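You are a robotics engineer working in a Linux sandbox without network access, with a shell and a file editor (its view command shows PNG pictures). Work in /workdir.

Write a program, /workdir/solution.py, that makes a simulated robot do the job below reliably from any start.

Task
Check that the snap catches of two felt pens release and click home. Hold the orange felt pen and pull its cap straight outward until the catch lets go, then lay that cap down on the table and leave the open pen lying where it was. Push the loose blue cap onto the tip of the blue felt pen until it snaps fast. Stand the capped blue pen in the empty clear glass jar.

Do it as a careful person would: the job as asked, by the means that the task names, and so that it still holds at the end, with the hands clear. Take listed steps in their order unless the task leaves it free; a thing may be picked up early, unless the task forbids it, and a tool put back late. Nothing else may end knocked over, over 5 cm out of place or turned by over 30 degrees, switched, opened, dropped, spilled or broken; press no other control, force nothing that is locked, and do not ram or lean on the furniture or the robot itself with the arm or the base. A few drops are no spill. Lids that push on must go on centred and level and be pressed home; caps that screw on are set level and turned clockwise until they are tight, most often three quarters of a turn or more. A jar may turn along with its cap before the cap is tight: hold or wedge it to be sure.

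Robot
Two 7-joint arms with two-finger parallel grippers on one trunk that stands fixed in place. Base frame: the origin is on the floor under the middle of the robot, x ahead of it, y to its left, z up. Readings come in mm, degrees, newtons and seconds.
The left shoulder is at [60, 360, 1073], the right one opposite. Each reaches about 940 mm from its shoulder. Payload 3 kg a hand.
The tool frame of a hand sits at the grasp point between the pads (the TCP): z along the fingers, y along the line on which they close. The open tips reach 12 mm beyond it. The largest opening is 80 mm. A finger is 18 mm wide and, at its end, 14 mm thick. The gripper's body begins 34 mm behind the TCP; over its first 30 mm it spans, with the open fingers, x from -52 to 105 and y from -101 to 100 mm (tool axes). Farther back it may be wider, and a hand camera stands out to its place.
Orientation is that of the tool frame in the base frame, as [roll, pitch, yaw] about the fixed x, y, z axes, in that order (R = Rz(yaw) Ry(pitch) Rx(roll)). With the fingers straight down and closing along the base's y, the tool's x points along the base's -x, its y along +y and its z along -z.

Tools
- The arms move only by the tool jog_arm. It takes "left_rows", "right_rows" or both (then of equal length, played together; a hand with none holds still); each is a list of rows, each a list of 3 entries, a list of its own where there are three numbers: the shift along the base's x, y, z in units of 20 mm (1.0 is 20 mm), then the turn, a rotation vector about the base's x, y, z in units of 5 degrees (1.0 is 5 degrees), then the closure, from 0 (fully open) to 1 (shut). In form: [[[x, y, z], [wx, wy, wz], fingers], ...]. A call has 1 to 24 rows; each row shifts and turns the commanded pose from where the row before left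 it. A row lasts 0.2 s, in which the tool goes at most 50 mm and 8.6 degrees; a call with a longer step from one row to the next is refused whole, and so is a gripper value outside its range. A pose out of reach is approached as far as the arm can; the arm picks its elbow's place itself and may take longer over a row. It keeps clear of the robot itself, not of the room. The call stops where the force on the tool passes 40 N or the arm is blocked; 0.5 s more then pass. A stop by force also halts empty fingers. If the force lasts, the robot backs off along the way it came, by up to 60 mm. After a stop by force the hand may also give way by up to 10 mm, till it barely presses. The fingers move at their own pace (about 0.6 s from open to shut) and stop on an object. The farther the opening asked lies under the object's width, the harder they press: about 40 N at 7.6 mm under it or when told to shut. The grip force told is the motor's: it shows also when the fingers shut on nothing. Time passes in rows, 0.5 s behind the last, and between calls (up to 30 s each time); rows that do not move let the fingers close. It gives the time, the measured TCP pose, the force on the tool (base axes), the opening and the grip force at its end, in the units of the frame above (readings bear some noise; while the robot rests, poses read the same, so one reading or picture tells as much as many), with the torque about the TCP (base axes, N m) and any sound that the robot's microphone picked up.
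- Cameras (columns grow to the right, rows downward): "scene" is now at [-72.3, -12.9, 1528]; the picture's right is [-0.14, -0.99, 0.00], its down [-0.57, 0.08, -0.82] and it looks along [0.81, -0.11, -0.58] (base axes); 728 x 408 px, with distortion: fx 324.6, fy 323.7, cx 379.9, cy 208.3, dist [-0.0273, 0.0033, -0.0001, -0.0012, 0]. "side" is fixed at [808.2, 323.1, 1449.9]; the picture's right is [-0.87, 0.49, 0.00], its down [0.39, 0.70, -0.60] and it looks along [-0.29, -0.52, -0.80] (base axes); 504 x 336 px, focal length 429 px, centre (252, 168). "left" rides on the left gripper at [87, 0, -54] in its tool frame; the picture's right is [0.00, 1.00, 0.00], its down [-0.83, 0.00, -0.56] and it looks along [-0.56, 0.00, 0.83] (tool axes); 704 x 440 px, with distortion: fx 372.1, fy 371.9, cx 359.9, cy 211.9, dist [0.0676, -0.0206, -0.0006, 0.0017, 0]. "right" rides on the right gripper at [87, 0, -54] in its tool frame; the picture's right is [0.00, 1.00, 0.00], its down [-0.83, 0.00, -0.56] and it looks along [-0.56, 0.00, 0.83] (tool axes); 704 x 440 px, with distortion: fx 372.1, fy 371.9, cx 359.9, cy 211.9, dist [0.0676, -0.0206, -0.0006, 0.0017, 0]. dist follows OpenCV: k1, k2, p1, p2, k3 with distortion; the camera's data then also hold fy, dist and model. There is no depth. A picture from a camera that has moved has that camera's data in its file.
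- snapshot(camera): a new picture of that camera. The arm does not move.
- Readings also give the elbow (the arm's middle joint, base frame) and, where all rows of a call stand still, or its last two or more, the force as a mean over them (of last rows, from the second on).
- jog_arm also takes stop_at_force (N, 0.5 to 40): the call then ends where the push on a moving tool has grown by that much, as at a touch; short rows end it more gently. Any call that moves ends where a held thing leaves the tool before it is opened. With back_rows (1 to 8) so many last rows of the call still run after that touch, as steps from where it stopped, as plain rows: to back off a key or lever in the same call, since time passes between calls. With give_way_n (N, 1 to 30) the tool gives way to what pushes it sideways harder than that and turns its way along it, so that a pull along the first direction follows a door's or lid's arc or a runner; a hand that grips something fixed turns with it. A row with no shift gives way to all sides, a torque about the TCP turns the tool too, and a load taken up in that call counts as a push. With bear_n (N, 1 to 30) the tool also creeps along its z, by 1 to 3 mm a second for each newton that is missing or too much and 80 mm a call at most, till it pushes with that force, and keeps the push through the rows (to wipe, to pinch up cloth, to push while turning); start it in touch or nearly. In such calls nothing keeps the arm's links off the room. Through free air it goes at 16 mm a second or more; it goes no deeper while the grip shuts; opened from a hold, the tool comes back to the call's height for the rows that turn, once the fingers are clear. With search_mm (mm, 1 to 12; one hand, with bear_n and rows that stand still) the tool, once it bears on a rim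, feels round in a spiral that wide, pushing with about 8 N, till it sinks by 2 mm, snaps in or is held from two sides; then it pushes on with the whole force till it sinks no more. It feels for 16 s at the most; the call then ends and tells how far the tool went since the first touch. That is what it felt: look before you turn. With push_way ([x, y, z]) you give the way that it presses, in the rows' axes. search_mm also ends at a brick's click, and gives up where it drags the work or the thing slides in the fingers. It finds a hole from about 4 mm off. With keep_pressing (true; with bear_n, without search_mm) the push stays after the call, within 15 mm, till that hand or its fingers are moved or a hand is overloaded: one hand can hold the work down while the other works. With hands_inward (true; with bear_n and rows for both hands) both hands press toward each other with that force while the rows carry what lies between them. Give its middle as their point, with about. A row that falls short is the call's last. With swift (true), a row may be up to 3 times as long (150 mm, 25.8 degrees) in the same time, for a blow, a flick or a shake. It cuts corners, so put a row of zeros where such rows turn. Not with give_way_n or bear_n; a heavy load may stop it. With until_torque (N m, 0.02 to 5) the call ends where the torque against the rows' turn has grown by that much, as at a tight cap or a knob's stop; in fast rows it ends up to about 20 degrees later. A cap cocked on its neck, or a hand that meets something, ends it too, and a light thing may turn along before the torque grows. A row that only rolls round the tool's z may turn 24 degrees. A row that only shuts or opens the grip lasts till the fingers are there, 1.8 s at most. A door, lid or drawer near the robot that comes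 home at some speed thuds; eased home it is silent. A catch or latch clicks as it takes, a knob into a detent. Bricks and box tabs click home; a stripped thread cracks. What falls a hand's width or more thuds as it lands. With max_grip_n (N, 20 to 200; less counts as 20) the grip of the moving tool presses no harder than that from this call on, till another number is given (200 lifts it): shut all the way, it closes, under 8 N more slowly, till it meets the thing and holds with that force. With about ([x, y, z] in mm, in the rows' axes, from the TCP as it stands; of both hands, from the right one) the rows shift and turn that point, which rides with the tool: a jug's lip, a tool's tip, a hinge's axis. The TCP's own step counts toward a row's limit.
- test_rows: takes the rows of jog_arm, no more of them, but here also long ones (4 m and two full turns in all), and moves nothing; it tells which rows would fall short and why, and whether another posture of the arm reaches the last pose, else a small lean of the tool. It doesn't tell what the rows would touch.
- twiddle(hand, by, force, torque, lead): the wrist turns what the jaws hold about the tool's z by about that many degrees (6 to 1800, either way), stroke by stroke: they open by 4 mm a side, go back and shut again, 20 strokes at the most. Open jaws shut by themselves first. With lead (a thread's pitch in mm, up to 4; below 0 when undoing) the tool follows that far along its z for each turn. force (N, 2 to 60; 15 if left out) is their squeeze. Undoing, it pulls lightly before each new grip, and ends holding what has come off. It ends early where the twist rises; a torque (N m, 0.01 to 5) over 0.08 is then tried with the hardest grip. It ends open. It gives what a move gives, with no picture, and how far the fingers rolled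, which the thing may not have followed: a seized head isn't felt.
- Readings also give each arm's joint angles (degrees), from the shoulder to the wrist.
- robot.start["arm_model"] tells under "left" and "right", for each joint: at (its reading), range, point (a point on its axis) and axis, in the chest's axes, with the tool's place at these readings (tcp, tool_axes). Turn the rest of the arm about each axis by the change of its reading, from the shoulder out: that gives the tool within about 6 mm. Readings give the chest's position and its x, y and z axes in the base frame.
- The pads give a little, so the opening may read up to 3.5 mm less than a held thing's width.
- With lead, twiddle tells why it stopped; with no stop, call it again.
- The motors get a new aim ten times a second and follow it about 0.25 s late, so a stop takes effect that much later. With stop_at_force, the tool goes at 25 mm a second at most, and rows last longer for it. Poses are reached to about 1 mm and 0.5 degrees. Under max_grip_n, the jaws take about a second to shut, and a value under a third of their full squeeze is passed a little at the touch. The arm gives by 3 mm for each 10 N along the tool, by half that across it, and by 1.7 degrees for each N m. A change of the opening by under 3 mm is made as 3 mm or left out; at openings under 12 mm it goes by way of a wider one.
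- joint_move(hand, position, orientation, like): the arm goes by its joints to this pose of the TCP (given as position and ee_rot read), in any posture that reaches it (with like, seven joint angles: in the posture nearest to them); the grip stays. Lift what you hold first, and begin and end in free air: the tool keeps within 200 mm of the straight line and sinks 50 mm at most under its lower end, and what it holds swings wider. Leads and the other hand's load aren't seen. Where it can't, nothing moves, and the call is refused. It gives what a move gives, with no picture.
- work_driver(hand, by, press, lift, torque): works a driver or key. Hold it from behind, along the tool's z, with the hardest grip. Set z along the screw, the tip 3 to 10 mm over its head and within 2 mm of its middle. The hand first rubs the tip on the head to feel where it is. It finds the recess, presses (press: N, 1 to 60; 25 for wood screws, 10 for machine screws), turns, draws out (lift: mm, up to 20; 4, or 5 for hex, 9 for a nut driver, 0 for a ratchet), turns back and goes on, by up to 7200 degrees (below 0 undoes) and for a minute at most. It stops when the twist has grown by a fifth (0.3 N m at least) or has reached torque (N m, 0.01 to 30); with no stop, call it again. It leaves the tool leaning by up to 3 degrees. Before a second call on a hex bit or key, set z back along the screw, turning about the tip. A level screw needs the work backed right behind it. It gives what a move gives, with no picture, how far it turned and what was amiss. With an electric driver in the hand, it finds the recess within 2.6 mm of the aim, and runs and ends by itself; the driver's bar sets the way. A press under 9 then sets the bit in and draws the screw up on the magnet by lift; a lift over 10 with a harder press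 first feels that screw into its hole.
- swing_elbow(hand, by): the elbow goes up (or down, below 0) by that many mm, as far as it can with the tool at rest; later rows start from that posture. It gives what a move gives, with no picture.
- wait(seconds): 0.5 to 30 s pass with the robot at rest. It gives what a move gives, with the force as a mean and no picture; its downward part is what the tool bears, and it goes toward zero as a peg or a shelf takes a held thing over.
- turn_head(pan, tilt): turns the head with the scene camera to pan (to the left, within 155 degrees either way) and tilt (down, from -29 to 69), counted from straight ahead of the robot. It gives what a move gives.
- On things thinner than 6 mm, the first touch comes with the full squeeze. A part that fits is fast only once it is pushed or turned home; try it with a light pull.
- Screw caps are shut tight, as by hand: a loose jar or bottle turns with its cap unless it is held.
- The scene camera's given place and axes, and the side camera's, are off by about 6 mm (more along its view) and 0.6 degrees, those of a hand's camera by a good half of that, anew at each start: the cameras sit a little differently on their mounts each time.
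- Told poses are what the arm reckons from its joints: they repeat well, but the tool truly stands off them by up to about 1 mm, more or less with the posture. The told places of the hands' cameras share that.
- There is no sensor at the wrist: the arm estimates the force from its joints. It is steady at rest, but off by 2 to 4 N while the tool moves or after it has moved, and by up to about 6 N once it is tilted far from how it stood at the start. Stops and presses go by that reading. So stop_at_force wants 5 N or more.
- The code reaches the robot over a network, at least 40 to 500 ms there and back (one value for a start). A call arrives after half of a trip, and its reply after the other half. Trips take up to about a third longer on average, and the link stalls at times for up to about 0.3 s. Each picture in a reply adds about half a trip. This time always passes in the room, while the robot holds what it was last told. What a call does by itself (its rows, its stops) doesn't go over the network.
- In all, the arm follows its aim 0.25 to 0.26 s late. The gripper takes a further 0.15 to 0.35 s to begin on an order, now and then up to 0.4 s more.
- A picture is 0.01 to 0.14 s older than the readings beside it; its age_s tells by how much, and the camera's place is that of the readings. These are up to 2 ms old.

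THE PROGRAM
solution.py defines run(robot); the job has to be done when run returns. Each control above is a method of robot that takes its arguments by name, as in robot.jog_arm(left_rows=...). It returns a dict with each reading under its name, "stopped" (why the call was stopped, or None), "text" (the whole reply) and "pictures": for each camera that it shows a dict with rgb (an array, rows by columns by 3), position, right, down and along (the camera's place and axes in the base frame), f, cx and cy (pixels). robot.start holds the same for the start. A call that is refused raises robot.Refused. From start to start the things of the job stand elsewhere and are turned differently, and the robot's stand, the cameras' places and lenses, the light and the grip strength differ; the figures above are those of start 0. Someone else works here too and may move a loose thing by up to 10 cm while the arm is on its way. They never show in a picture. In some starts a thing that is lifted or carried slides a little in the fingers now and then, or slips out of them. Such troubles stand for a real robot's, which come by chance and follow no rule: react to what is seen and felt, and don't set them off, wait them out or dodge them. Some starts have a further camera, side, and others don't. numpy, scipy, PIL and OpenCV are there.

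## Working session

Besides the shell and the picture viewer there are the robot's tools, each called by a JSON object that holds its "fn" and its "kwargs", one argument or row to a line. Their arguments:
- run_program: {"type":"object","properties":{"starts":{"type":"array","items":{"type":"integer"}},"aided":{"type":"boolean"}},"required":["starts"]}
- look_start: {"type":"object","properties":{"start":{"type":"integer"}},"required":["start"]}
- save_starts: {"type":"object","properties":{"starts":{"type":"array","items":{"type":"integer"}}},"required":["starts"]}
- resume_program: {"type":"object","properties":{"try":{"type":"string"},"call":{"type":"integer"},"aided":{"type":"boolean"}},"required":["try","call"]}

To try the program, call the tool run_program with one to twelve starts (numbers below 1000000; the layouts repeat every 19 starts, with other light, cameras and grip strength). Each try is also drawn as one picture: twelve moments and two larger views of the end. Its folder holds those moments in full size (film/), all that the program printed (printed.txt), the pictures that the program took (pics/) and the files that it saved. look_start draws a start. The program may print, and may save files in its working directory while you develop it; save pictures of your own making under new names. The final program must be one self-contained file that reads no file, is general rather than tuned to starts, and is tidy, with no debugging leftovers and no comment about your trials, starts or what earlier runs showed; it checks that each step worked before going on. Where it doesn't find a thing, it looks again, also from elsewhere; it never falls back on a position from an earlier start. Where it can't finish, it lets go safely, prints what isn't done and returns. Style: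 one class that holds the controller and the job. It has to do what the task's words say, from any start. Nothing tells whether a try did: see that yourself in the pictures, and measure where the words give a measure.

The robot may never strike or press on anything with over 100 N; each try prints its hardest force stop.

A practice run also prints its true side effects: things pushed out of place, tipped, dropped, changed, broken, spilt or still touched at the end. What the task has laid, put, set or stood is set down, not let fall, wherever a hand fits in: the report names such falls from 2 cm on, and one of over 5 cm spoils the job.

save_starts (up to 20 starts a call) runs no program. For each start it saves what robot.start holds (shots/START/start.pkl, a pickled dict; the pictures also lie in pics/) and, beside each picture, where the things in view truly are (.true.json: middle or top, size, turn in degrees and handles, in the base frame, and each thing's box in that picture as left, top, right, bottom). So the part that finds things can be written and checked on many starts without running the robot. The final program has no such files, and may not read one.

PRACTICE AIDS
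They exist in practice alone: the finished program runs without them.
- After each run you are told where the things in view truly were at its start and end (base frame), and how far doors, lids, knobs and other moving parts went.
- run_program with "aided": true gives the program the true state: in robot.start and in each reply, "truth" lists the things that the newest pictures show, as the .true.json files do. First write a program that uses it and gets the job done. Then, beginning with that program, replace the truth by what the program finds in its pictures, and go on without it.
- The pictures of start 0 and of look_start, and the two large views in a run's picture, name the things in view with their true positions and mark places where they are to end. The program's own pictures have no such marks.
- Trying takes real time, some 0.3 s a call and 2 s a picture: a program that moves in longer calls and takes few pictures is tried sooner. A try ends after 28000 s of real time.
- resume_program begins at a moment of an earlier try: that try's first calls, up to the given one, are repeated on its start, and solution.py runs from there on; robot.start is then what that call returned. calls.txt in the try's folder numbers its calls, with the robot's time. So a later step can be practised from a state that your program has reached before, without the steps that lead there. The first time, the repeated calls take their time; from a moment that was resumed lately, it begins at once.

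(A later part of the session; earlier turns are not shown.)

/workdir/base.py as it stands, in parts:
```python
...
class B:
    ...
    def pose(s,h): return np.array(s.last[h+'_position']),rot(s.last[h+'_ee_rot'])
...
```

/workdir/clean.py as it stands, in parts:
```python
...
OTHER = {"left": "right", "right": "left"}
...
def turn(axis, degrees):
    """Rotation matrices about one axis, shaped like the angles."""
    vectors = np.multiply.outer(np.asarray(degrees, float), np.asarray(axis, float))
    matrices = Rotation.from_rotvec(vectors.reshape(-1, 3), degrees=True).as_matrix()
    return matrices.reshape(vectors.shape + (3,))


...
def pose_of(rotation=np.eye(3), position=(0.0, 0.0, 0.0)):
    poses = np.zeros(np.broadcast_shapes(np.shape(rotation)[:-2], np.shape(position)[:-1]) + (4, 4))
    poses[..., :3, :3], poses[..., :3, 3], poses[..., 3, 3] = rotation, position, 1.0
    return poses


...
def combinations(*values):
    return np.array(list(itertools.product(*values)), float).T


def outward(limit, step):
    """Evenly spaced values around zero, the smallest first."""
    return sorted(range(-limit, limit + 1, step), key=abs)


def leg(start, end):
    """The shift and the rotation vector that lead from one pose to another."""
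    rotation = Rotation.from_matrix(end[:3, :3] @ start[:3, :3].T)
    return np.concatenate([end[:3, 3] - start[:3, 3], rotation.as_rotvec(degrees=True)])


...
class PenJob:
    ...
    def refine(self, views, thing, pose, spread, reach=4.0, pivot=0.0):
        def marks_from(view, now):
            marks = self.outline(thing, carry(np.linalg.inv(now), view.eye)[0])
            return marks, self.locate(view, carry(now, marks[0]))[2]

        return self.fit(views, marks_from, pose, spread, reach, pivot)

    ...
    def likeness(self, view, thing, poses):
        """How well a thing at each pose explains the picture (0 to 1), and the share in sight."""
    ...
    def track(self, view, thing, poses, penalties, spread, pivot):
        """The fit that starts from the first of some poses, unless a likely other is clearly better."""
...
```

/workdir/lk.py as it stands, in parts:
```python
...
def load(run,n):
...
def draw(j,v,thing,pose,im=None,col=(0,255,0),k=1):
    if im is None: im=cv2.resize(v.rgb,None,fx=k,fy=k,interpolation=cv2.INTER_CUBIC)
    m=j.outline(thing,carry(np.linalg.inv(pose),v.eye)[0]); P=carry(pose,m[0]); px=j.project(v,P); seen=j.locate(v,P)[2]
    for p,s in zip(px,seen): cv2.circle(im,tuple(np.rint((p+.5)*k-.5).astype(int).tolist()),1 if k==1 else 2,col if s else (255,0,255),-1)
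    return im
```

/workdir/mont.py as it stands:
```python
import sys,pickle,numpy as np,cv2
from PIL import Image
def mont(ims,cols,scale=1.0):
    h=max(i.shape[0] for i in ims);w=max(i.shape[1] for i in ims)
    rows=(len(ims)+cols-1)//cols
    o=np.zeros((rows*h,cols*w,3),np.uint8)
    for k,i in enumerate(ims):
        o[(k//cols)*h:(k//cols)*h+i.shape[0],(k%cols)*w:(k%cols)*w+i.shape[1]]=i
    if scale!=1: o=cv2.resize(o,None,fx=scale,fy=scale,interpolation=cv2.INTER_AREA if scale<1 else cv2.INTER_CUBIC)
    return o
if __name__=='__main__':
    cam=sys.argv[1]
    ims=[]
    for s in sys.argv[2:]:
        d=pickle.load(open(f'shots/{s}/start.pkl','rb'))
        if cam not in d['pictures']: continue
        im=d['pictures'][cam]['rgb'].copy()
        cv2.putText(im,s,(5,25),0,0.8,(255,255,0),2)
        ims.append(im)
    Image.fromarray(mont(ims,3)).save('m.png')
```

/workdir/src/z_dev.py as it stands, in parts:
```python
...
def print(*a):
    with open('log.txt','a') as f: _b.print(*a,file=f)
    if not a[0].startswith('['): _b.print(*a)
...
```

```bash
cd /workdir; cat src/f_job.py; cat src/z_dev.py src/y_sab.py
```

```text
    # ------------------------------------------------------------------ the job

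    def pull_cap_off(self):
        """One hand holds the orange pen's barrel and one its cap; the second draws straight away."""
        pen, cap = self.things["orange pen"], self.things["orange cap"]
        hand = self.fetch(pen)
        first, second, way = (cap, pen, -1.0) if pen.hold[2, 3] > 0 else (pen, cap, 1.0)
        hold = self.join_hands(hand, "side" if second is cap else "barrel",
                               None if second is cap else self.home_poses(), 60 * way)
        axis, self.sounds = way * self.held_pose(hand)[:3, 2], ""
        first.hold, second.hold, pen.shape = pen.hold, hold, "open"
        self.load = {hand: first, OTHER[hand]: second}
        unloaded, slack = self.felt(hand), False
        try:
            self.shift(OTHER[hand], 40 * axis, pace=2.5)
            slack = (self.felt(hand) - unloaded) @ axis < 10
        finally:
            if not (slack or "pop" in self.sounds):
                self.unite(pen, cap, first)
        if pen.shape == "capped":
            raise RuntimeError("the orange cap did not come off")
        self.shift(OTHER[hand], 20 * axis, pace=10)

    def home_poses(self):
        """The orange pen's own place, then places close by."""
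        side, ahead = combinations(outward(16, 8), outward(24, 8))
        poses = self.home @ pose_of(position=np.column_stack([0 * side, side, ahead]))
        poses[:, 2, 3] = self.table + 7
        return poses, (side ** 2 + ahead ** 2) / 60

    def lay_orange_parts(self):
        pen, cap = self.things["orange pen"], self.things["orange cap"]
        for thing in sorted((cap, pen), key=lambda each: not self.holder(each)):
            if not thing.placed:
                goals = (self.home_poses() if thing is pen
                         else self.free_spots(cap, carry(self.home, -32 * UP)[0]))
                hand = self.fetch(thing, goals)
                if thing is pen and not self.can_place(hand, pen.hold, goals):
                    self.regrip(pen, HANDS, goals)
                self.put_down(self.holder(thing), goals)
                thing.placed = True

    def jar_poses(self):
        """Poses of the capped pen standing in the jar, upright or nearly, with their costs."""
        jar = self.things["jar"]
        if not jar.found:
            raise RuntimeError("the jar was not found")
        roll, tilt = combinations(range(0, 360, 10), (0, -12, 12))
        turned = pose_of(turn(UP, roll) @ turn((0, 1, 0), tilt))
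        return (jar.pose @ along(JAR_HEIGHT / 2) @ turned
                @ along(JAR_FLOOR - PEN_END - JAR_HEIGHT / 2)), 10.0 * (tilt != 0)

    def suits_jar(self, hand):
        """Whether a hand holds the blue cap end-on and can stand the pen in the jar like that."""
        hold = self.load[hand].hold
        return hold[2, 2] < -0.57 and hold[2, 3] > 0 and self.can_place(hand, hold, self.jar_poses())

    def take_blue_parts(self):
        """Gets the pen into one hand and the cap into the other; returns the hand with the pen."""
        pen, cap = self.things["blue pen"], self.things["blue cap"]
        goals = self.jar_poses() if self.things["jar"].found else None
        if not self.holder(pen):
            for_pen = {hand: self.grasp_cost(hand, pen) for hand in HANDS}
            for_cap = {hand: self.grasp_cost(OTHER[hand], cap, goals) for hand in HANDS}
            plans = {(taker, hand): for_pen[taker] + for_cap[hand] + 10 * (taker != hand)
                     for taker in HANDS for hand in HANDS}
            taker, hand = min(plans, key=plans.get)
            if taker == hand and plans[taker, hand] < HOPELESS:
                self.fetch(cap, goals, [OTHER[hand]])
            if self.fetch(pen, hands=[taker]) != hand:
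                self.regrip(pen, [hand])
        if not self.holder(cap) and (self.capping_costs(pen.hold) >= HOPELESS
                                     or self.grasp_cost(OTHER[self.holder(pen)], cap) >= HOPELESS):
            self.regrip(pen, [OTHER[self.holder(pen)]])
        self.fetch(cap, goals)
        return self.holder(pen)

    def push_cap_on(self):
        pen, cap = self.things["blue pen"], self.things["blue cap"]
        hand = self.take_blue_parts()
        other = OTHER[hand]
        tools = pose_of(turn(UP, np.arange(0, 360, 10))) @ cap.hold
        paths = along([TIP_END + 30, TIP_END, 15.0, -3.0]) @ tools[:, None]
        parting = shifted(tools[:, None], np.outer((30, 60), pen.hold[:3, 2]))
        self.meet(hand, paths, np.zeros(len(tools)), parting)
        self.inspect_load(hand)
        for gap in (TIP_END + 10, TIP_END + 2):
            view = self.look(other)
            self.inspect_load(other, view)
            target, mouth = self.sight(other, view), self.held_pose(other)
            aligned = pose_of(swing(mouth[:3, 2], target[:3, 2]) @ mouth[:3, :3], target[:3, 3])
            self.move(other, aligned @ along(gap) @ cap.hold, pace=8)
        keeper = cap if self.things["jar"].found and self.suits_jar(other) else pen
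        try:
            self.press_home(other, aligned)
        finally:
            if "snap" in self.sounds:
                self.unite(pen, cap, keeper)
        if pen.shape == "open":
            self.shift(other, (TIP_END + 30) * aligned[:3, 2], pace=4)
            raise RuntimeError("the blue cap did not snap on")
        self.let_go(OTHER[self.holder(pen)])

    def press_home(self, hand, seat):
        """Pushes the cap on in short steps, giving way to the sides, till it snaps; then eases off."""
        axis, unloaded, self.sounds = seat[:3, 2], self.felt(hand), ""
        self.move(hand, seat @ along(5.0) @ self.load[hand].hold, pace=2.5, stop_at_force=TOUCH + 2)
        while "snap" not in self.sounds:
            force, gap = self.felt(hand) - unloaded, (self.held_pose(hand) - seat)[:3, 3] @ axis
            if not -22 < gap < TIP_END - 8 or force @ axis > (PRESS_LIMIT if gap < 4 else 18):
                break
            self.shift(hand, 0.12 * across(force, axis) - (4.0 if force @ axis < 15 else 2.5) * axis,
                       pace=1.5)
        for _ in range(4):
            push = (self.felt(hand) - unloaded) @ axis
            if push > 3:
                self.shift(hand, 0.6 * push * axis, pace=3)

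    def stand_in_jar(self):
        pen, jar = self.things["blue pen"], self.things["jar"]
        for _ in range(4):
            hand = self.fetch(pen)
            if self.suits_jar(hand):
                break
            if pen.hold[2, 3] > 0:
                self.hand_over(pen, "barrel")
            elif self.can_place(OTHER[hand], self.holds("end")[0], self.jar_poses()):
                self.hand_over(pen, "end", self.jar_poses())
            else:
                self.regrip(pen, [OTHER[hand]])
        hand = self.holder(pen)
        self.inspect_load(hand)
        heights = (JAR_HEIGHT + 25, JAR_HEIGHT / 2, 0.0)
        stand = np.linalg.inv(jar.pose) @ self.approach(hand, self.jar_poses(), heights)
        for height in (JAR_HEIGHT + 10, JAR_HEIGHT - 25, 20.0, 10.0):
            view = self.look(hand)
            self.inspect_load(hand, view)
            if (self.likeness(view, jar, jar.pose)[1] > 0.35 and not self.is_there(view, jar)
                    or self.move(hand, jar.pose @ along(height) @ stand @ pen.hold, pace=5,
                                 stop_at_force=TOUCH)):
                self.shift(hand, (JAR_HEIGHT + 15 - height) * UP, pace=10)
                raise RuntimeError("the jar is not where it was")
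        self.lower(hand, jar.pose @ stand)
        pen.placed = True

    def check_result(self):
        """Lifts the hands clear and looks whether the pens and the orange cap are where they belong."""
        pen, cap = self.things["orange pen"], self.things["orange cap"]
        laid = pen.pose
        self.survey([pen, cap, self.things["blue pen"]])
        errors = [leg(pose @ along(-32.0), pen.pose @ along(-32.0)) for pose in (laid, self.home)]
        pen.placed = pen.found and all(np.linalg.norm(error[:2]) < limit and abs(error[5]) < 15
                                       for error, limit in zip(errors, (18, 38)))
        cap.placed = cap.found
        if self.undone():
            raise RuntimeError("not everything is where it belongs")

    def undone(self):
        orange, blue = self.things["orange pen"], self.things["blue pen"]
        steps = {"pulling the orange cap off": orange.shape == "open",
                 "laying the orange cap down": self.things["orange cap"].placed,
                 "laying the orange pen back": orange.placed,
                 "snapping the blue cap on": blue.shape == "capped",
                 "standing the blue pen in the jar": blue.placed}
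        return [step for step, done in steps.items() if not done]

    def take_stock(self, colour):
        """Finds what is still to be handled, and frees things of a colour that no hand can take."""
        for tries_left in (3, 2, 1, 0):
            wanted = [thing for thing in self.resting() if not thing.placed]
            self.survey(wanted)
            if not (tries_left and any(thing.colour == colour and thing.found and self.access(thing) >= HOPELESS
                                       and self.nudge(thing) for thing in wanted)):
                return

    def work(self):
        """Does what is left of the job, in its order."""
        if self.middle is None:
            self.find_table()
        pen, cap = self.things["orange pen"], self.things["orange cap"]
        if not (pen.placed and cap.placed):
            self.take_stock("orange")
            if pen.shape == "capped":
                self.pull_cap_off()
            self.lay_orange_parts()
        self.take_stock("blue")
        if self.things["blue pen"].shape == "open":
            self.push_cap_on()
        if not self.things["blue pen"].placed:
            self.stand_in_jar()
        self.check_result()

    def recover(self, afresh):
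        """Opens and withdraws the empty hands; to start afresh, the others lay their loads down."""
        for hand in HANDS:
            if not self.load[hand] and self.opening(hand) < READY_OPENING + 5:
                self.let_go(hand, 45.0)
        if self.stuck and self.middle is not None:
            with contextlib.suppress(RuntimeError):
                self.disentangle(self.stuck)
        self.stuck = None
        for hand in HANDS:
            if afresh and self.load[hand]:
                self.unload(hand)

    def give_up(self):
        """Leaves what the hands still hold on the table, by feel if need be, and lifts them."""
        with contextlib.suppress(RuntimeError):
            self.recover(afresh=True)
        for hand in HANDS:
            with contextlib.suppress(RuntimeError):
                if self.load[hand]:
                    drop = self.pose[hand][2, 3] - self.table
                    self.shift(hand, -drop * UP, pace=5, stop_at_force=TOUCH)
                    self.let_go(hand)
                self.shift(hand, max(self.table + 150 - self.pose[hand][2, 3], 0) * UP)

    def run(self):
        setbacks = []
        while len(setbacks) < SETBACKS:
            try:
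                if setbacks:
                    self.recover(afresh=setbacks.count(setbacks[-1]) % 3 == 0)
                self.work()
                print("The job is done.")
                return
            except RuntimeError as setback:
                print(f"Setback: {setback}.")
                setbacks.append(self.undone())
        self.give_up()
        print(f"Not done: {'; '.join(self.undone()) or 'the last check'}.")


def run(robot):
    PenJob(robot).run()


# ---- development diagnostics
import time as _time, pickle as _pickle, traceback as _tb
_T0=_time.process_time()
import builtins as _b
def print(*a):
    with open('log.txt','a') as f: _b.print(*a,file=f)
    if not a[0].startswith('['): _b.print(*a)
def _say(self,*a): print(f"[{self.reading['clock']:6.1f} #{getattr(self,'ncall',0)} cpu{_time.process_time()-_T0:5.0f}]",*a)
def _wrap(name,after=None,before=None):
    f=getattr(PenJob,name)
    def g(self,*a,**k):
        if before: before(self,*a,**k)
        r=f(self,*a,**k)
        if after: after(self,r,*a,**k)
        return r
    setattr(PenJob,name,g)
def _nm(a): return [x.name if hasattr(x,'name') else x for x in a if isinstance(x,(str,SimpleNamespace)) and not hasattr(x,'rays')]
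for _n in ('find_table','survey','pick','put_down','hand_over','regrip','unload','check_result','give_up','pull_cap_off','push_cap_on','stand_in_jar','meet','recover','lower','disentangle'):
    _wrap(_n,before=lambda self,*a,_n=_n,**k:_say(self,'>>',_n,*_nm(a)))
def _truth(self,thing,pose):
    T=getattr(self,'truth',None)
    c=carry(pose,{'jar':JAR_HEIGHT/2,'cap':19.5}.get(thing.shape,-31.7)*UP)[0]
    s=f"at {c.round(1)} ax {pose[:3,2].round(2)}"
    if T:
        L=[t for t in T if ('felt' in t['name'] or 'jar' in t['name']) and 'centre' in t]
        if thing.shape=='jar':
            L=[t for t in T if 'top' in t]
            if L: s+=f" err {(pose[:3,3]-np.array(L[0]['top'])+[0,0,4]).round(1)}"
        elif L:
            t=min(L,key=lambda t:np.linalg.norm(np.array(t['centre'])-c)); s+=f" err {(c-t['centre']).round(1)} ({t['name']} tilt {t.get('tilt')} own {np.degrees(np.arccos(pose[2,2])):.1f})"
    return s
def _look(self,hand):
    o=self.robot.snapshot(camera=hand); self.truth=o.get('truth'); self.ncall=getattr(self,'ncall',0)+1
    v=self.view_of(hand,o['pictures'][hand])
    _pickle.dump(dict(hand=hand,pic={k:x for k,x in o['pictures'][hand].items() if k!='rgb'},reading={k:x for k,x in self.reading.items() if k not in('pictures','truth')},
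      state={k:getattr(self,k) for k in('pose','mount','load','table','middle','home','things')},truth=self.truth),open(f'look{self.ncall:03d}.pkl','wb'))
    return v
PenJob.look=_look
def _cmd(self,r,control,**k):
    self.ncall=getattr(self,'ncall',0)+1
    if r.get('stopped') or r.get('heard'): _say(self,'   stopped',r.get('stopped'),'heard',r.get('heard'))
    if 'left_position' not in r and 'every row' not in r['text']: _say(self,'   test',list(k),r['text'][:260].replace('\n',' '))
_wrap('command',_cmd)
_wrap('is_there',lambda self,r,v,t:_say(self,'   there',r,t.name,_truth(self,t,t.pose),'table',round(self.table,1)))
_wrap('detect',lambda self,r,v,t,*a:_say(self,'   detect',t.name,round(r[0],2),_truth(self,t,r[1]) if r[1] is not None else ''))
def _il(self,r,h,v=None):
    t=self.load[h]; g=leg(np.linalg.inv(self._h0),np.linalg.inv(t.hold))
    _say(self,'   inspect',h,t.name,f'sup {r:.2f} change',g.round(1),_truth(self,t,self.held_pose(h)))
_wrap('inspect_load',_il,lambda self,h,v=None:setattr(self,'_h0',self.load[h].hold))
_wrap('sight',lambda self,r,h,v:_say(self,'   sight',h,leg(self.held_pose(OTHER[h]),r).round(1),_truth(self,self.load[OTHER[h]],r)))
def _tr(self,r,h,paths,costs,purpose):
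    w=self.wrist(h,self.pose[h]); z=self.pose[h][:3,2]
    _say(self,'   travel',h,purpose,f'cost {costs[r]:.1f} (min {costs.min():.1f})',self.pose[h][:3,3].round(),'z',z.round(2),'x',self.pose[h][:3,0].round(2),f'd {w[0]:.0f} bend {w[1]:.0f} q7 {w[2]-45:.0f}','q',np.round(self.reading[h+'_joint angles']).astype(int))
_wrap('travel',_tr)
_wrap('seize',lambda self,r,h,t,p:_say(self,'   seized',h,self.opening(h),self.reading[h+'_gripper_force'],'off',leg(p,self.pose[h]).round(1)))
def _sh(self,r,h,s,**k):
    if k.get('pace',40)<=3: _say(self,'   shift',round(np.linalg.norm(s),1),self.reading['left_contact_force'],self.reading['right_contact_force'])
_wrap('shift',_sh)
_wrap('let_go',before=lambda self,h,*a:_say(self,'   let go',h,self.pose[h][:3,3].round(1),self.reading[h+'_contact_force'],self.held_pose(h)[:3,3].round(1) if self.load[h] else ''))
np.set_printoptions(suppress=True,linewidth=200)
SETBACKS = 7
_wrap('stands_in_jar',lambda self,r,v,t:_say(self,'   in jar',r,_truth(self,t,t.pose)))
_wrap('nudge',lambda self,r,t:_say(self,'   nudged',r),lambda self,t:_say(self,'>> nudge',t.name,_truth(self,t,t.pose)))
_wrap('check_mouth',before=lambda self,v,t:_say(self,'   mouth'))

def _sabotage(self):
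    if getattr(self,'sab',0): return
    self.sab=1; rng=np.random.default_rng(int(abs(self.robot.start['left_position'][0])*10))
    self.take_stock('blue'); t=self.things['blue cap' if rng.random()<.75 else 'blue pen']; keep=t.pose
    for k in range(4000):
        t.found=False; o=self.obstacles()
        c=self.middle+[rng.uniform(-50,90),rng.uniform(-220,250),7.5]
        p=lying(c,rng.uniform(0,360))@along(-19.5 if t.shape=='cap' else 32.)
        sp=self.spheres(t,p); g=(np.linalg.norm(sp[:,None,:2]-o[:,:2],axis=-1)-o[:,3]-sp[:,3:]).min()
        if not (2<g<14 and np.linalg.norm(c[:2]-self.things['jar'].pose[:2,3])>40): continue
        t.pose=p; a=self.access(t); t.pose=keep; t.found=True
        if a<40: continue
        for h in (24,55):
            goals=(shifted(p,h*UP)[None],np.zeros(1)); cs={hd:self.grasp_cost(hd,t,goals) for hd in HANDS}; hd=min(cs,key=cs.get)
            if cs[hd]<22: break
        else: continue
        break
    else:
        t.found=True; _say(self,'SABOTAGE none'); return
    _say(self,'SABOTAGE',t.name,c.round(),p[:3,2].round(2),'gap',round(g),'drop',h)
    self.pick(hd,t,goals); q=self.approach(hd,goals,(45.,20.,0.)); self.move(hd,q@t.hold,pace=5,stop_at_force=8); self.let_go(hd)
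    t.pose,t.found=p,False
    raise RuntimeError('sabotage')
_wrap('lay_orange_parts',lambda self,r:_sabotage(self))
SETBACKS=9
```

```bash
cd /workdir; cat q2.py; cat ms.py; cat sl.py; cat lk.py ds.py; ls runs | tail -30; python3 sl.py 020_start1 SABOTAGE 90
```

```text
from lk import *
from mont import mont
ims=[]
for a in sys.argv[1:]:
    r,n=a.split(':'); j,v,d=load('runs/'+r,int(n)); h=d['hand']
    k=3; im=cv2.resize(v.rgb,None,fx=k,fy=k,interpolation=cv2.INTER_CUBIC)
    if j.load[h]:
        s=j.inspect_load(h,v); draw(j,v,j.load[h],j.held_pose(h),im,(0,255,0),k); print(a,'own',s)
    if j.load[OTHER[h]]:
        try:
            p=j.sight(h,v); draw(j,v,j.load[OTHER[h]],p,im,(255,255,0),k); print(leg(j.held_pose(OTHER[h]),p).round(1))
        except RuntimeError as e: print(e)
    ims.append(im[:,280*k:450*k])
Image.fromarray(np.hstack(ims)).save('m.png')
# all mouth checks: crop, ratio
from ds import *
ims=[]
for run in sorted(sum((glob.glob(f'runs/{a}') for a in sys.argv[1:]),[])):
    L=None; lg=list(log(run))
    for i,(n,s) in enumerate(lg):
        if s.startswith('mouth'):
            L=L or looks(run); j,v=mk(*L[n]); cap=j.things['blue cap']; j.is_there(v,cap)
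            ring = turn(UP, np.arange(0, 360, 30))[..., 0]
            inside, rim = (np.median(v.level[j.locate(v, carry(cap.pose, r * ring))[:2]]) - 25 for r in (3.0, 6.9))
            c=j.project(v,cap.pose[:3,3]).round().astype(int); k=3
            im=cv2.resize(v.rgb,None,fx=k,fy=k,interpolation=cv2.INTER_CUBIC)
            for r in (3,6.9):
                for p in j.project(v,carry(cap.pose,r*ring)): cv2.circle(im,tuple(np.rint((p+.5)*k-.5).astype(int).tolist()),1,(255,255,0),-1)
            im=cv2.copyMakeBorder(im,150,150,150,150,0)[c[1]*k+20:c[1]*k+240,c[0]*k+50:c[0]*k+250].copy()
            ang=np.degrees(np.arccos(-unit(v.eye-cap.pose[:3,3])@cap.pose[:3,2]))
            cv2.putText(im,f'{run[-7:]}:{n}',(2,14),0,.5,(255,255,0),1); cv2.putText(im,f'{inside:.0f}/{rim:.0f}={inside/rim:.2f} a{ang:.0f}',(2,212),0,.5,(255,255,0),1); ims.append(im)
while len(ims)%7: ims.append(0*ims[0])
Image.fromarray(np.vstack([np.hstack(ims[i:i+7]) for i in range(0,len(ims),7)])).save('m1.png')
import sys,re
# short log from a marker
f=sys.argv[1]; L=open(f'runs/{f}/log.txt').read().split('\n'); i=next((k for k,l in enumerate(L) if (sys.argv[2] if len(sys.argv)>2 else 'SABOTAGE') in l),0)
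n=int(sys.argv[3]) if len(sys.argv)>3 else 999
out=[]
for l in L[i:]:
    if 'free place' in l and 'Setback' not in l or 'detect jar' in l or '>> lower' in l or '>> recover' in l or '>> survey' in l: continue
    l=re.sub(r' cpu *\d+\] +','] ',l); l=re.sub(r' d \d+ bend.*','',l); l=re.sub(r'\(min [\d.]+\) ','',l); l=re.sub(r'stopped stopped in (row \d+).*?: (.{22}).*heard',r'STOP \1 \2',l); l=re.sub(r' +',' ',l); l=re.sub(r'^\[ ?[\d.]+ ','[',l)
    out.append(l[:150])
print('\n'.join(out[:n]))
import pickle,glob,sys,os,numpy as np
from types import SimpleNamespace as NS
from PIL import Image
exec(open('clean.py').read())
np.set_printoptions(suppress=True,linewidth=200)
def load(run,n):
    f=f'{run}/look{n:03d}.pkl'; d=pickle.load(open(f,'rb'))
    j=PenJob.__new__(PenJob); j.__dict__.update(d['state']); j.reading=d['reading']; j.views=[]
    st=pickle.load(open('shots/0/start.pkl','rb'))
    j.shoulder={h:np.array([60,360*SIDE[h],1073.]) for h in HANDS}
    pics=sorted(glob.glob(f'{run}/pics/*_{d["hand"]}.png')); looks=[g for g in sorted(glob.glob(f'{run}/look*.pkl')) if pickle.load(open(g,'rb'))['hand']==d['hand']]
    pic=dict(d['pic']); pic['rgb']=np.array(Image.open(pics[1+looks.index(f)]).convert('RGB'))
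    v=j.view_of(d['hand'],pic); v.rgb=pic['rgb']
    return j,v,d
def draw(j,v,thing,pose,im=None,col=(0,255,0),k=1):
    if im is None: im=cv2.resize(v.rgb,None,fx=k,fy=k,interpolation=cv2.INTER_CUBIC)
    m=j.outline(thing,carry(np.linalg.inv(pose),v.eye)[0]); P=carry(pose,m[0]); px=j.project(v,P); seen=j.locate(v,P)[2]
    for p,s in zip(px,seen): cv2.circle(im,tuple(np.rint((p+.5)*k-.5).astype(int).tolist()),1 if k==1 else 2,col if s else (255,0,255),-1)
    return im
"""offline evaluation on stored looks"""
from lk import *
import re,time
def looks(run):
    out={}
    fs=sorted(glob.glob(f'{run}/look*.pkl')); cnt={'left':0,'right':0}
    pics={h:sorted(glob.glob(f'{run}/pics/*_{h}.png')) for h in HANDS}
    for f in fs:
        d=pickle.load(open(f,'rb')); h=d['hand']; cnt[h]+=1
        out[int(f[-7:-4])]=(d,pics[h][cnt[h]])
    return out
def mk(d,png):
    import copy; d=copy.deepcopy(d)
    j=PenJob.__new__(PenJob); j.__dict__.update(d['state']); j.reading=d['reading']; j.views=[]
    j.shoulder={h:np.array([60,360*SIDE[h],1073.]) for h in HANDS}
    pic=dict(d['pic']); pic['rgb']=np.array(Image.open(png).convert('RGB'))
    v=j.view_of(d['hand'],pic); v.rgb=pic['rgb']; return j,v
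def log(run):
    f=f'{run}/log.txt' if os.path.exists(f'{run}/log.txt') else f'{run}/printed.txt'
    for l in open(f):
        m=re.match(r'\[ *[\d.]+ #(\d+) cpu *\d+\] +(.*)',l)
        if m: yield int(m.group(1)),m.group(2)
def truth(d,thing,pose):
    c=carry(pose,{'jar':JAR_HEIGHT/2,'cap':19.5}.get(thing.shape,-31.7)*UP)[0]
    nm={'jar':'water jar','cap':'felt pen lid'}.get(thing.shape,'felt pen')
    L=[t for t in d['truth'] or [] if t['name']==nm and 'centre' in t]
    if not L: return np.full(3,np.nan),np.nan
    t=min(L,key=lambda t:np.linalg.norm(np.array(t['centre'])-c))
    return c-t['centre'],np.degrees(np.arccos(np.clip(pose[2,2],-1,1)))-t['tilt']
018_start29
018_start30
018_start31
018_start33
018_start34
018_start36
018_start37
018_start40
018_start54
018_start59
019_start38
019_start39
019_start41
019_start42
019_start43
019_start44
019_start45
019_start48
019_start51
019_start52
019_start55
019_start78
020_start0
020_start1
020_start13
020_start17
020_start18
020_start4
020_start8
020_start9
[#91] SABOTAGE blue cap [740. 72. 727.] [-0.99 -0.16 0. ] gap 4 drop 24
[#91] >> pick left blue cap
[#95] travel left to the blue cap cost 18.1 [688. -34. 834.] z [ 0.13 -0.48 -0.87] x [-0.22 0.84 -0.5 ]
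[#96] there True blue cap at [700. -82.7 738.2] ax [-0. -0. 1.] table 719.1
[#98] travel left to the blue cap cost 17.6 [694. -60. 787.] z [ 0.13 -0.48 -0.87] x [-0.23 0.84 -0.5 ]
[#99] there True blue cap at [699.3 -81.2 740.5] ax [-0. 0. 1.] table 719.1
[#103] seized left 15.7 30.0 off [-0.5 0.1 0.8 -0.2 -0.1 -0. ]
[#105] inspect left blue cap sup 1.00 change [ 1.3 0.1 0.9 -0. 0.4 0. ] at [698.2 -79.8 784.4] ax [ 0. -0. 1.]
[#107] travel left to set the blue cap down cost 20.8 [729. 69. 797.] z [ 0.85 0.13 -0.51] x [0.5 0.08 0.86]
[#108] let go left [728.2 70.2 750.3] [-0.1, 2.5, 3.5] [759. 74.9 749.9]
Setback: sabotage.
[#110] let go left [677.1 62.2 780.3] [-1.0, 2.5, 3.1] 
[#111] let go right [ 720.6 -322.9 898.6] [0.0, -1.6, 0.0] 
[#119] detect blue pen 0.94 at [ 716.8 -151.9 725.5] ax [-1. -0. -0.]
[#119] detect blue cap 0.96 at [739.9 72.1 728.5] ax [ 0.99 0.11 -0. ]
[#119] >> nudge blue cap at [742.6 71.1 725.8] ax [-0.99 -0.14 0. ]
[#124] travel left to push the blue cap cost 7.9 [767. 103. 795.] z [-0. 0.01 -1. ] x [-0.87 0.5 0. ]
[#125] there True blue cap at [742.1 69. 727. ] ax [-0.99 -0.15 0. ] table 719.1
[#130] nudged True
[#136] detect blue pen 1.0 at [ 715.7 -150. 725.6] ax [-1. -0.01 0. ]
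[#136] detect blue cap 1.0 at [701.9 30.3 728.6] ax [-0.58 0.81 0. ]
[#136] >> push_cap_on
[#136] >> pick right blue pen
[#138] travel right to the blue pen cost 2.7 [ 742. -153. 829.] z [-0. 0. -1.] x [-1. -0.01 0. ]
[#139] there True blue pen at [ 716.9 -150.4 726.8] ax [-1. 0. -0.] table 719.1
[#141] travel right to the blue pen cost 1.8 [ 740. -150. 778.] z [ 0.01 0. -1. ] x [-1. 0.01 -0.01]
[#142] there True blue pen at [ 716.7 -150.5 727.8] ax [-1. 0. -0.] table 719.8
[#146] seized right 12.2 30.1 off [-0.5 -0.5 -0.3 -0.2 -0.1 -0. ]
[#148] inspect right blue pen sup 0.80 change [-2.2 0.2 2.9 -0. -1.6 0.3] at [ 717.2 -150.2 770.7] ax [-1. 0.01 -0.03]
[#148] >> regrip blue pen
[#148] >> put_down right
[#152] STOP row 11 the held thing left th None
Setback: the blue pen slipped out of the right hand.
[#152] let go left [719.5 250.4 900.5] [-1.6, 1.9, 1.3] 
[#153] let go right [ 713.5 -104. 780.1] [0.6, -0.3, 0.0] 
[#161] detect blue pen 0.97 at [ 703. -131.8 727.2] ax [-0.42 -0.91 -0. ]
[#161] detect blue cap 1.0 at [702.7 27.1 729. ] ax [-0.52 0.85 -0. ]
[#161] >> push_cap_on
[#161] >> pick right blue pen
[#165] travel right to the blue pen cost 2.3 [ 714. -112. 833.] z [ 0. 0. -1.] x [-0.42 -0.91 -0. ]
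[#166] there True blue pen at [ 703.4 -129.3 725.9] ax [-0.42 -0.91 -0. ] table 720.8
[#168] travel right to the blue pen cost 1.8 [ 714. -109. 777.] z [-0. 0. -1.] x [-0.43 -0.9 0. ]
[#169] there True blue pen at [ 703.9 -129.5 728.2] ax [-0.43 -0.9 -0. ] table 718.9
[#173] seized right 12.5 30.0 off [ 0.3 -0.4 -1.1 0.1 -0. -0.2]
[#175] inspect right blue pen sup 0.80 change [-0.3 -0.1 1.5 -0. -1. -0.1] at [ 703.4 -128.4 771.8] ax [-0.43 -0.9 -0.02]
[#175] >> regrip blue pen
[#175] >> put_down right
[#179] travel right to set the blue pen down cost 2.8 [677. -39. 780.] z [ 0.02 -0. -1. ] x [ 1. -0. 0.02]
[#180] inspect right blue pen sup 0.82 change [ 0.1 0.1 0.6 -0. -0.6 0.1] at [698.8 -39.6 773.8] ax [ 1. -0. -0.01]
[#183] STOP row 11 the force on the tool None
[#183] let go right [677.3 -40. 734. ] [-0.6, -1.3, -1.0] [731.2 -40.1 726.4]
[#186] there True blue pen at [699. -37.6 726.6] ax [ 1. -0. -0.] table 721.2
[#186] >> pick left blue pen
[#191] travel left to the blue pen cost 3.5 [683. -38. 834.] z [ 0. 0. -1.] x [-1. 0. -0.]
[#192] there True blue pen at [701.7 -37.6 726.6] ax [ 1. -0. -0.] table 719.6
[#194] travel left to the blue pen cost 3.6 [686. -38. 779.] z [-0. -0. -1.] x [-1. 0. 0.]
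[#195] there True blue pen at [701.2 -38.2 726.1] ax [ 1. -0. -0.] table 719.6
[#199] seized left 12.5 30.7 off [-1.2 1. -0.6 -0. -0. -0.1]
[#201] inspect left blue pen sup 0.77 change [-2.7 -0.1 -1.1 -0. -0.5 -0.1] at [702.8 -37.6 771.4] ax [ 1. -0. 0.01]
[#201] >> pick right blue cap
[#207] travel right to the blue cap cost 12.1 [683. 58. 830.] z [ 0.19 -0.29 -0.94] x [ 0.52 -0.78 0.34]
[#208] there True blue cap at [702.4 31. 726.4] ax [-0.57 0.82 -0. ] table 719.1
[#210] travel right to the blue cap cost 11.4 [694. 46. 778.] z [ 0.19 -0.28 -0.94] x [ 0.53 -0.77 0.34]
[#211] there True blue cap at [701.8 30.3 726.8] ax [-0.56 0.83 -0. ] table 719.1
[#211] mouth
[#215] seized right 15.1 30.4 off [ 0.3 -0.5 -0. 0.1 -0. -0.1]
[#217] inspect right blue cap sup 0.94 change [ 0.1 -0.1 0.8 -0. -0.3 0. ] at [700.8 30.6 771.4] ax [-0.56 0.83 0.01]
[#217] >> meet left
[#219] STOP row 16 the held thing left th None
Setback: the blue cap slipped out of the right hand.
[#219] let go right [ 720.7 -276.5 788.5] [0.7, -1.2, -2.3] 
[#221] >> unload left
[#221] >> put_down left
[#223] travel left to set the blue pen down cost 1.9 [729. 15. 779.] z [ 0.01 0.01 -1. ] x [0.5 0.87 0.01]
[#224] inspect left blue pen sup 0.77 change [-0.3 -0. -0.4 -0. -0.5 0. ] at [719.4 -0.7 773.2] ax [-0.5 -0.87 0.01]
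[#227] STOP row 11 the force on the tool None
[#227] let go left [730.5 15.2 732.7] [-1.4, 0.8, -0.1] [705.2 -27.8 726.7]
[#230] there True blue pen at [721.2 0.6 726.2] ax [-0.5 -0.86 -0. ] table 719.1
[#236] detect blue pen 1.0 at [722.6 -0.3 725.2] ax [-0.51 -0.86 0. ]
[#236] detect blue cap 0.96 at [ 753.2 -261. 726.4] ax [ 0.97 0.26 -0. ]
[#242] detect blue cap 0.96 at [ 754.1 -259.4 726.4] ax [ 0.97 0.26 -0. ]
[#242] >> push_cap_on
[#242] >> pick right blue cap
[#244] travel right to the blue cap cost 11.8 [ 780. -253. 831.] z [-0.16 -0.05 -0.99] x [-0.94 -0.3 0.17]
[#245] there True blue cap at [ 752.7 -258.3 725.6] ax [ 0.95 0.31 -0. ] table 719.2
[#247] travel right to the blue cap cost 11.6 [ 769. -254. 778.] z [-0.16 -0.06 -0.99] x [-0.94 -0.3 0.17]
[#248] there True blue cap at [ 752.9 -257.3 726.1] ax [0.95 0.31 0. ] table 719.2
[#248] mouth
[#252] seized right 15.1 29.9 off [ 0. 0.6 -0.3 0.1 0.1 -0. ]
[#254] inspect right blue cap sup 0.84 change [-0.2 -0.1 -2.3 0. -0.7 -0.1] at [ 752.6 -257. 773.4] ax [0.95 0.31 0.01]
```

```bash
cd /workdir; python3 sl.py 020_start1 '#254' 50; python3 q2.py 020_start1:272 020_start1:280 020_start4:258 020_start4:360
```

```text
[#254] inspect right blue cap sup 0.84 change [-0.2 -0.1 -2.3 0. -0.7 -0.1] at [ 752.6 -257. 773.4] ax [0.95 0.31 0.01]
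[#254] >> pick left blue pen
[#256] travel left to the blue pen cost 4.5 [732. 13. 831.] z [ 0. -0. -1.] x [ 0.51 0.86 -0. ]
[#257] there True blue pen at [720.6 0.6 725.6] ax [-0.51 -0.86 0. ] table 719.2
[#259] travel left to the blue pen cost 3.4 [729. 14. 778.] z [ 0. 0. -1.] x [0.5 0.86 0. ]
[#260] there True blue pen at [720.6 0.6 725.7] ax [-0.51 -0.86 0. ] table 718.6
[#264] seized left 12.5 29.9 off [ 0.4 -0.6 0. 0. 0.2 0. ]
[#266] inspect left blue pen sup 0.76 change [-0.3 -0.2 -1.2 -0. -0.7 -0. ] at [720. 0.4 771.3] ax [-0.5 -0.86 0.01]
[#266] >> meet left
[#268] travel left to meet the other cost 2.9 [664. 9. 841.] z [-0.16 -0.81 -0.57] x [-0.9 0.35 -0.25]
[#270] travel right to the other's blue pen cost 1.4 [785. -46. 877.] z [ 0.25 0.66 -0.71] x [-0.97 0.22 -0.13]
[#271] inspect left blue pen sup 0.74 change [-0.2 -0.1 -1.2 -0. -1.1 0. ] at [676.8 -0.7 842.4] ax [ 0.91 -0.33 0.27]
[#272] inspect right blue cap sup 0.89 change [ 0. 0.2 -0.1 -0. -0.1 0.1] at [778.5 -40.9 871.6] ax [ 0.9 -0.34 0.26]
Setback: the right hand's camera can't make out the blue pen.
[#272] >> push_cap_on
[#272] >> meet left
[#276] travel left to meet the other cost 3.1 [658. -19. 842.] z [-0.09 -0.81 -0.57] x [-0.95 0.25 -0.2 ]
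[#278] travel right to the other's blue pen cost 1.5 [786. -59. 872.] z [ 0.12 0.8 -0.58] x [-0.99 0.07 -0.11]
[#279] inspect left blue pen sup 0.89 change [-0.6 0.3 -2.5 0. -2.6 -0.3] at [672.6 -26. 843.1] ax [ 0.95 -0.18 0.24]
[#280] inspect right blue cap sup 0.95 change [-0. -0. -1.2 -0. 2. 0. ] at [778.9 -53.3 867.7] ax [ 0.96 -0.19 0.2 ]
Setback: the right hand's camera can't make out the blue pen.
[#280] >> push_cap_on
[#280] >> meet left
[#284] travel left to meet the other cost 3.3 [658. 13. 847.] z [-0.13 -0.8 -0.59] x [-0.93 0.31 -0.22]
[#286] travel right to the other's blue pen cost 1.8 [784. -30. 883.] z [ 0.21 0.79 -0.57] x [-0.98 0.13 -0.18]
[#287] inspect left blue pen sup 0.85 change [ 0.4 0.2 0.5 0. -0.6 -0.2] at [671.8 4.4 847.4] ax [ 0.94 -0.23 0.27]
[#288] inspect right blue cap sup 0.95 change [-0.1 -0. -1.5 -0. 3. 0. ] at [776.5 -23.9 878.5] ax [ 0.95 -0.21 0.23]
Setback: the right hand's camera can't make out the blue pen.
[#288] >> unload left
[#288] >> put_down left
[#292] travel left to set the blue pen down cost 2.2 [707. 27. 778.] z [-0.08 0.05 -1. ] x [-0.86 0.51 0.09]
[#293] inspect left blue pen sup 0.87 change [-0. 0.1 0.1 0. 0. -0.1] at [719.3 19. 771.2] ax [ 0.86 -0.5 -0. ]
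[#296] STOP row 8 the force on the tool None
[#296] let go left [706.9 27.4 734.6] [-1.8, 2.6, 1.5] [747.8 3.8 727.9]
[#299] there True blue pen at [717.8 20.5 726.4] ax [ 0.86 -0.5 -0. ] table 718.7
[#299] >> unload right
[#299] >> put_down right
[#303] travel right to set the blue cap down cost 2.7 [704. -53. 777.] z [-0.05 -0.09 -0.99] x [-0.5 -0.86 0.11]
[#304] inspect right blue cap sup 0.84 change [ 0.7 -0.1 -0.8 0. 0.5 -0. ] at [699. -59.9 773. ] ax [ 0.5 0.87 -0.01]
[#307] STOP row 8 the force on the tool None
[#307] let go right [703.8 -52.7 733.1] [0.3, 0.1, -0.8] [690.2 -76.5 728.5]
[#310] there True blue cap at [699. -61.2 727.4] ax [0.5 0.86 0. ] table 719.4
[#316] detect blue pen 0.97 at [718.9 19.9 725.9] ax [ 0.86 -0.5 0. ]
[#316] detect blue cap 1.0 at [701.2 -63.2 726.2] ax [0.47 0.88 0. ]
[#316] >> push_cap_on
[#316] >> pick left blue cap
[#320] travel left to the blue cap cost 10.5 [720. -28. 828.] z [-0.17 -0.3 -0.94] x [-0.46 -0.82 0.35]
[#321] there True blue cap at [698.8 -61.8 727. ] ax [ 0.5 0.87 -0. ] table 719.4
[#323] travel left to the blue cap cost 9.5 [711. -43. 779.] z [-0.17 -0.3 -0.94] x [-0.47 -0.82 0.34]
[#324] there True blue cap at [698.7 -61.3 727.9] ax [ 0.5 0.87 -0. ] table 719.4
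020_start1:272 own 0.8947368421052632
the right hand's camera can't make out the blue pen
020_start1:280 own 0.9473684210526315
the right hand's camera can't make out the blue pen
020_start4:258 own 0.6666666666666666
the left hand's camera can't make out the blue pen
020_start4:360 own 1.0
the left hand's camera can't make out the blue pen
```

View /workdir/m.png

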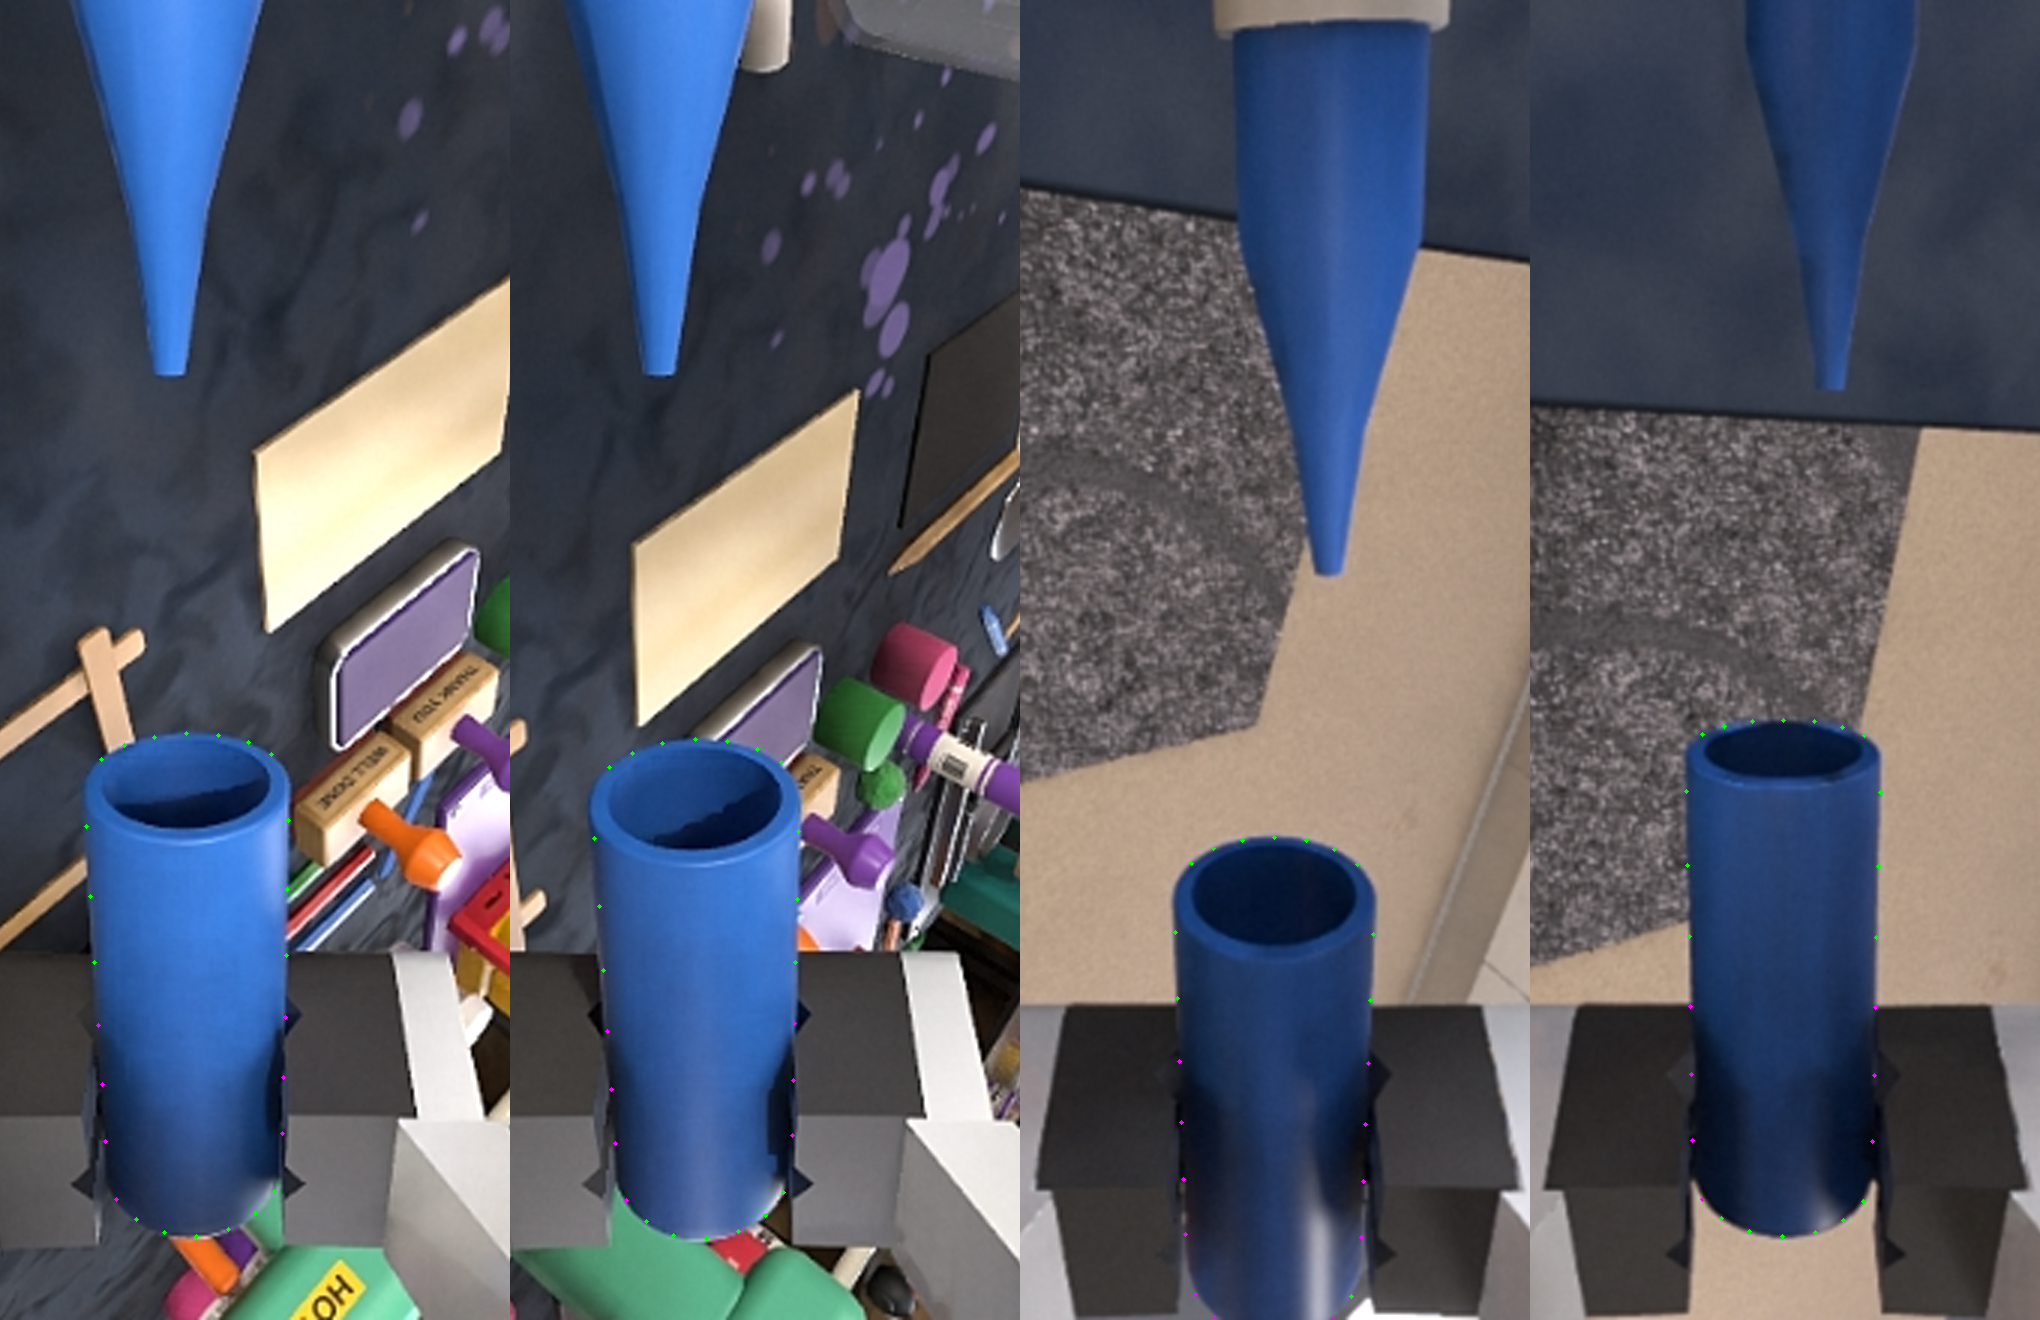

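```bash
cd /workdir; cat > q3.py <<'E'
from lk import *
ims=[]
for a in sys.argv[1:]:
    r,n=a.split(':'); j,v,d=load('runs/'+r,int(n)); h=d['hand']; o=OTHER[h]
    k=2; im=cv2.resize(v.rgb,None,fx=k,fy=k,interpolation=cv2.INTER_CUBIC)
    thing=j.load[o]
    *shift, swung = combinations(*[outward(12, 3)] * 3, outward(8, 4))
    slips = pose_of(turn((0, 1, 0), swung), np.transpose(shift))
    poses=j.pose[o] @ slips @ np.linalg.inv(thing.hold)
    sc,seen=j.likeness(v,thing,poses)
    print(a,'likeness0',sc[0].round(2),seen[0].round(2),'best',(sc*seen).max().round(2), 'hold',np.linalg.inv(j.load[h].hold)[:3,2:].round(2).T)
    p,s=j.track(v,thing,poses,np.linalg.norm([*shift, swung], axis=0) / 100, (4, 4, 4, 1.5, 1.5), 0.0)
    print(s,leg(poses[0],p).round(1))
    for reach in (5,1.5):
        q,s=j.refine([v],thing,poses[0],(4,4,4,1.5,1.5),reach,0.0); print('  ',reach,round(s,2),leg(poses[0],q).round(1))
    draw(j,v,thing,poses[0],im,(255,0,0),k); draw(j,v,thing,p,im,(255,255,0),k)
    ims.append(im[:330*k,250*k:480*k])
Image.fromarray(np.hstack(ims)).save('m.png')
E
python3 q3.py 020_start1:272 020_start1:288 020_start4:258 020_start4:360
```

```text
020_start1:272 likeness0 1.0 0.11 best 0.22 hold [[-0.98  0.   -0.19]
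 [26.36 -0.07 10.62]]
0.3333333333333333 [ 0.2 -1.  -2.2  0.2  0.4 -0.4]
   5 0.33 [ 0.1 -1.2 -2.1  0.2  0.3 -0.3]
   1.5 0.33 [ 0.2 -1.2 -2.1  0.2  0.3 -0.3]
020_start1:288 likeness0 0.0 0.11 best 0.22 hold [[-0.99 -0.   -0.15]
 [26.38  0.1   9.29]]
0.0 [ 0.  0.  0.  0. -0. -0.]
   5 0.11 [ 0.1 -4.  -4.9  0.2  0.4 -0.4]
   1.5 0.06 [-0.2  1.6  2.1 -0.1 -0.1  0.1]
020_start4:258 likeness0 1.0 0.22 best 0.33 hold [[-0.98 -0.   -0.2 ]
 [18.02  0.09 12.46]]
0.3333333333333333 [ 0.2 -1.5 -0.1  0.   0.2  0.1]
   5 0.28 [ 0.2 -1.3  0.2  0.   0.2  0.1]
   1.5 0.33 [ 0.2 -1.6 -0.2 -0.   0.   0. ]
020_start4:360 likeness0 1.0 0.11 best 0.22 hold [[-0.94  0.   -0.33]
 [26.56 -0.05 19.5 ]]
0.0 [ 0.  0.  0.  0.  0. -0.]
   5 0.0 [ 0.  0.  0.  0.  0. -0.]
   1.5 0.11 [ 0.2 -0.1  1.5 -0.  -0.  -0.1]
```

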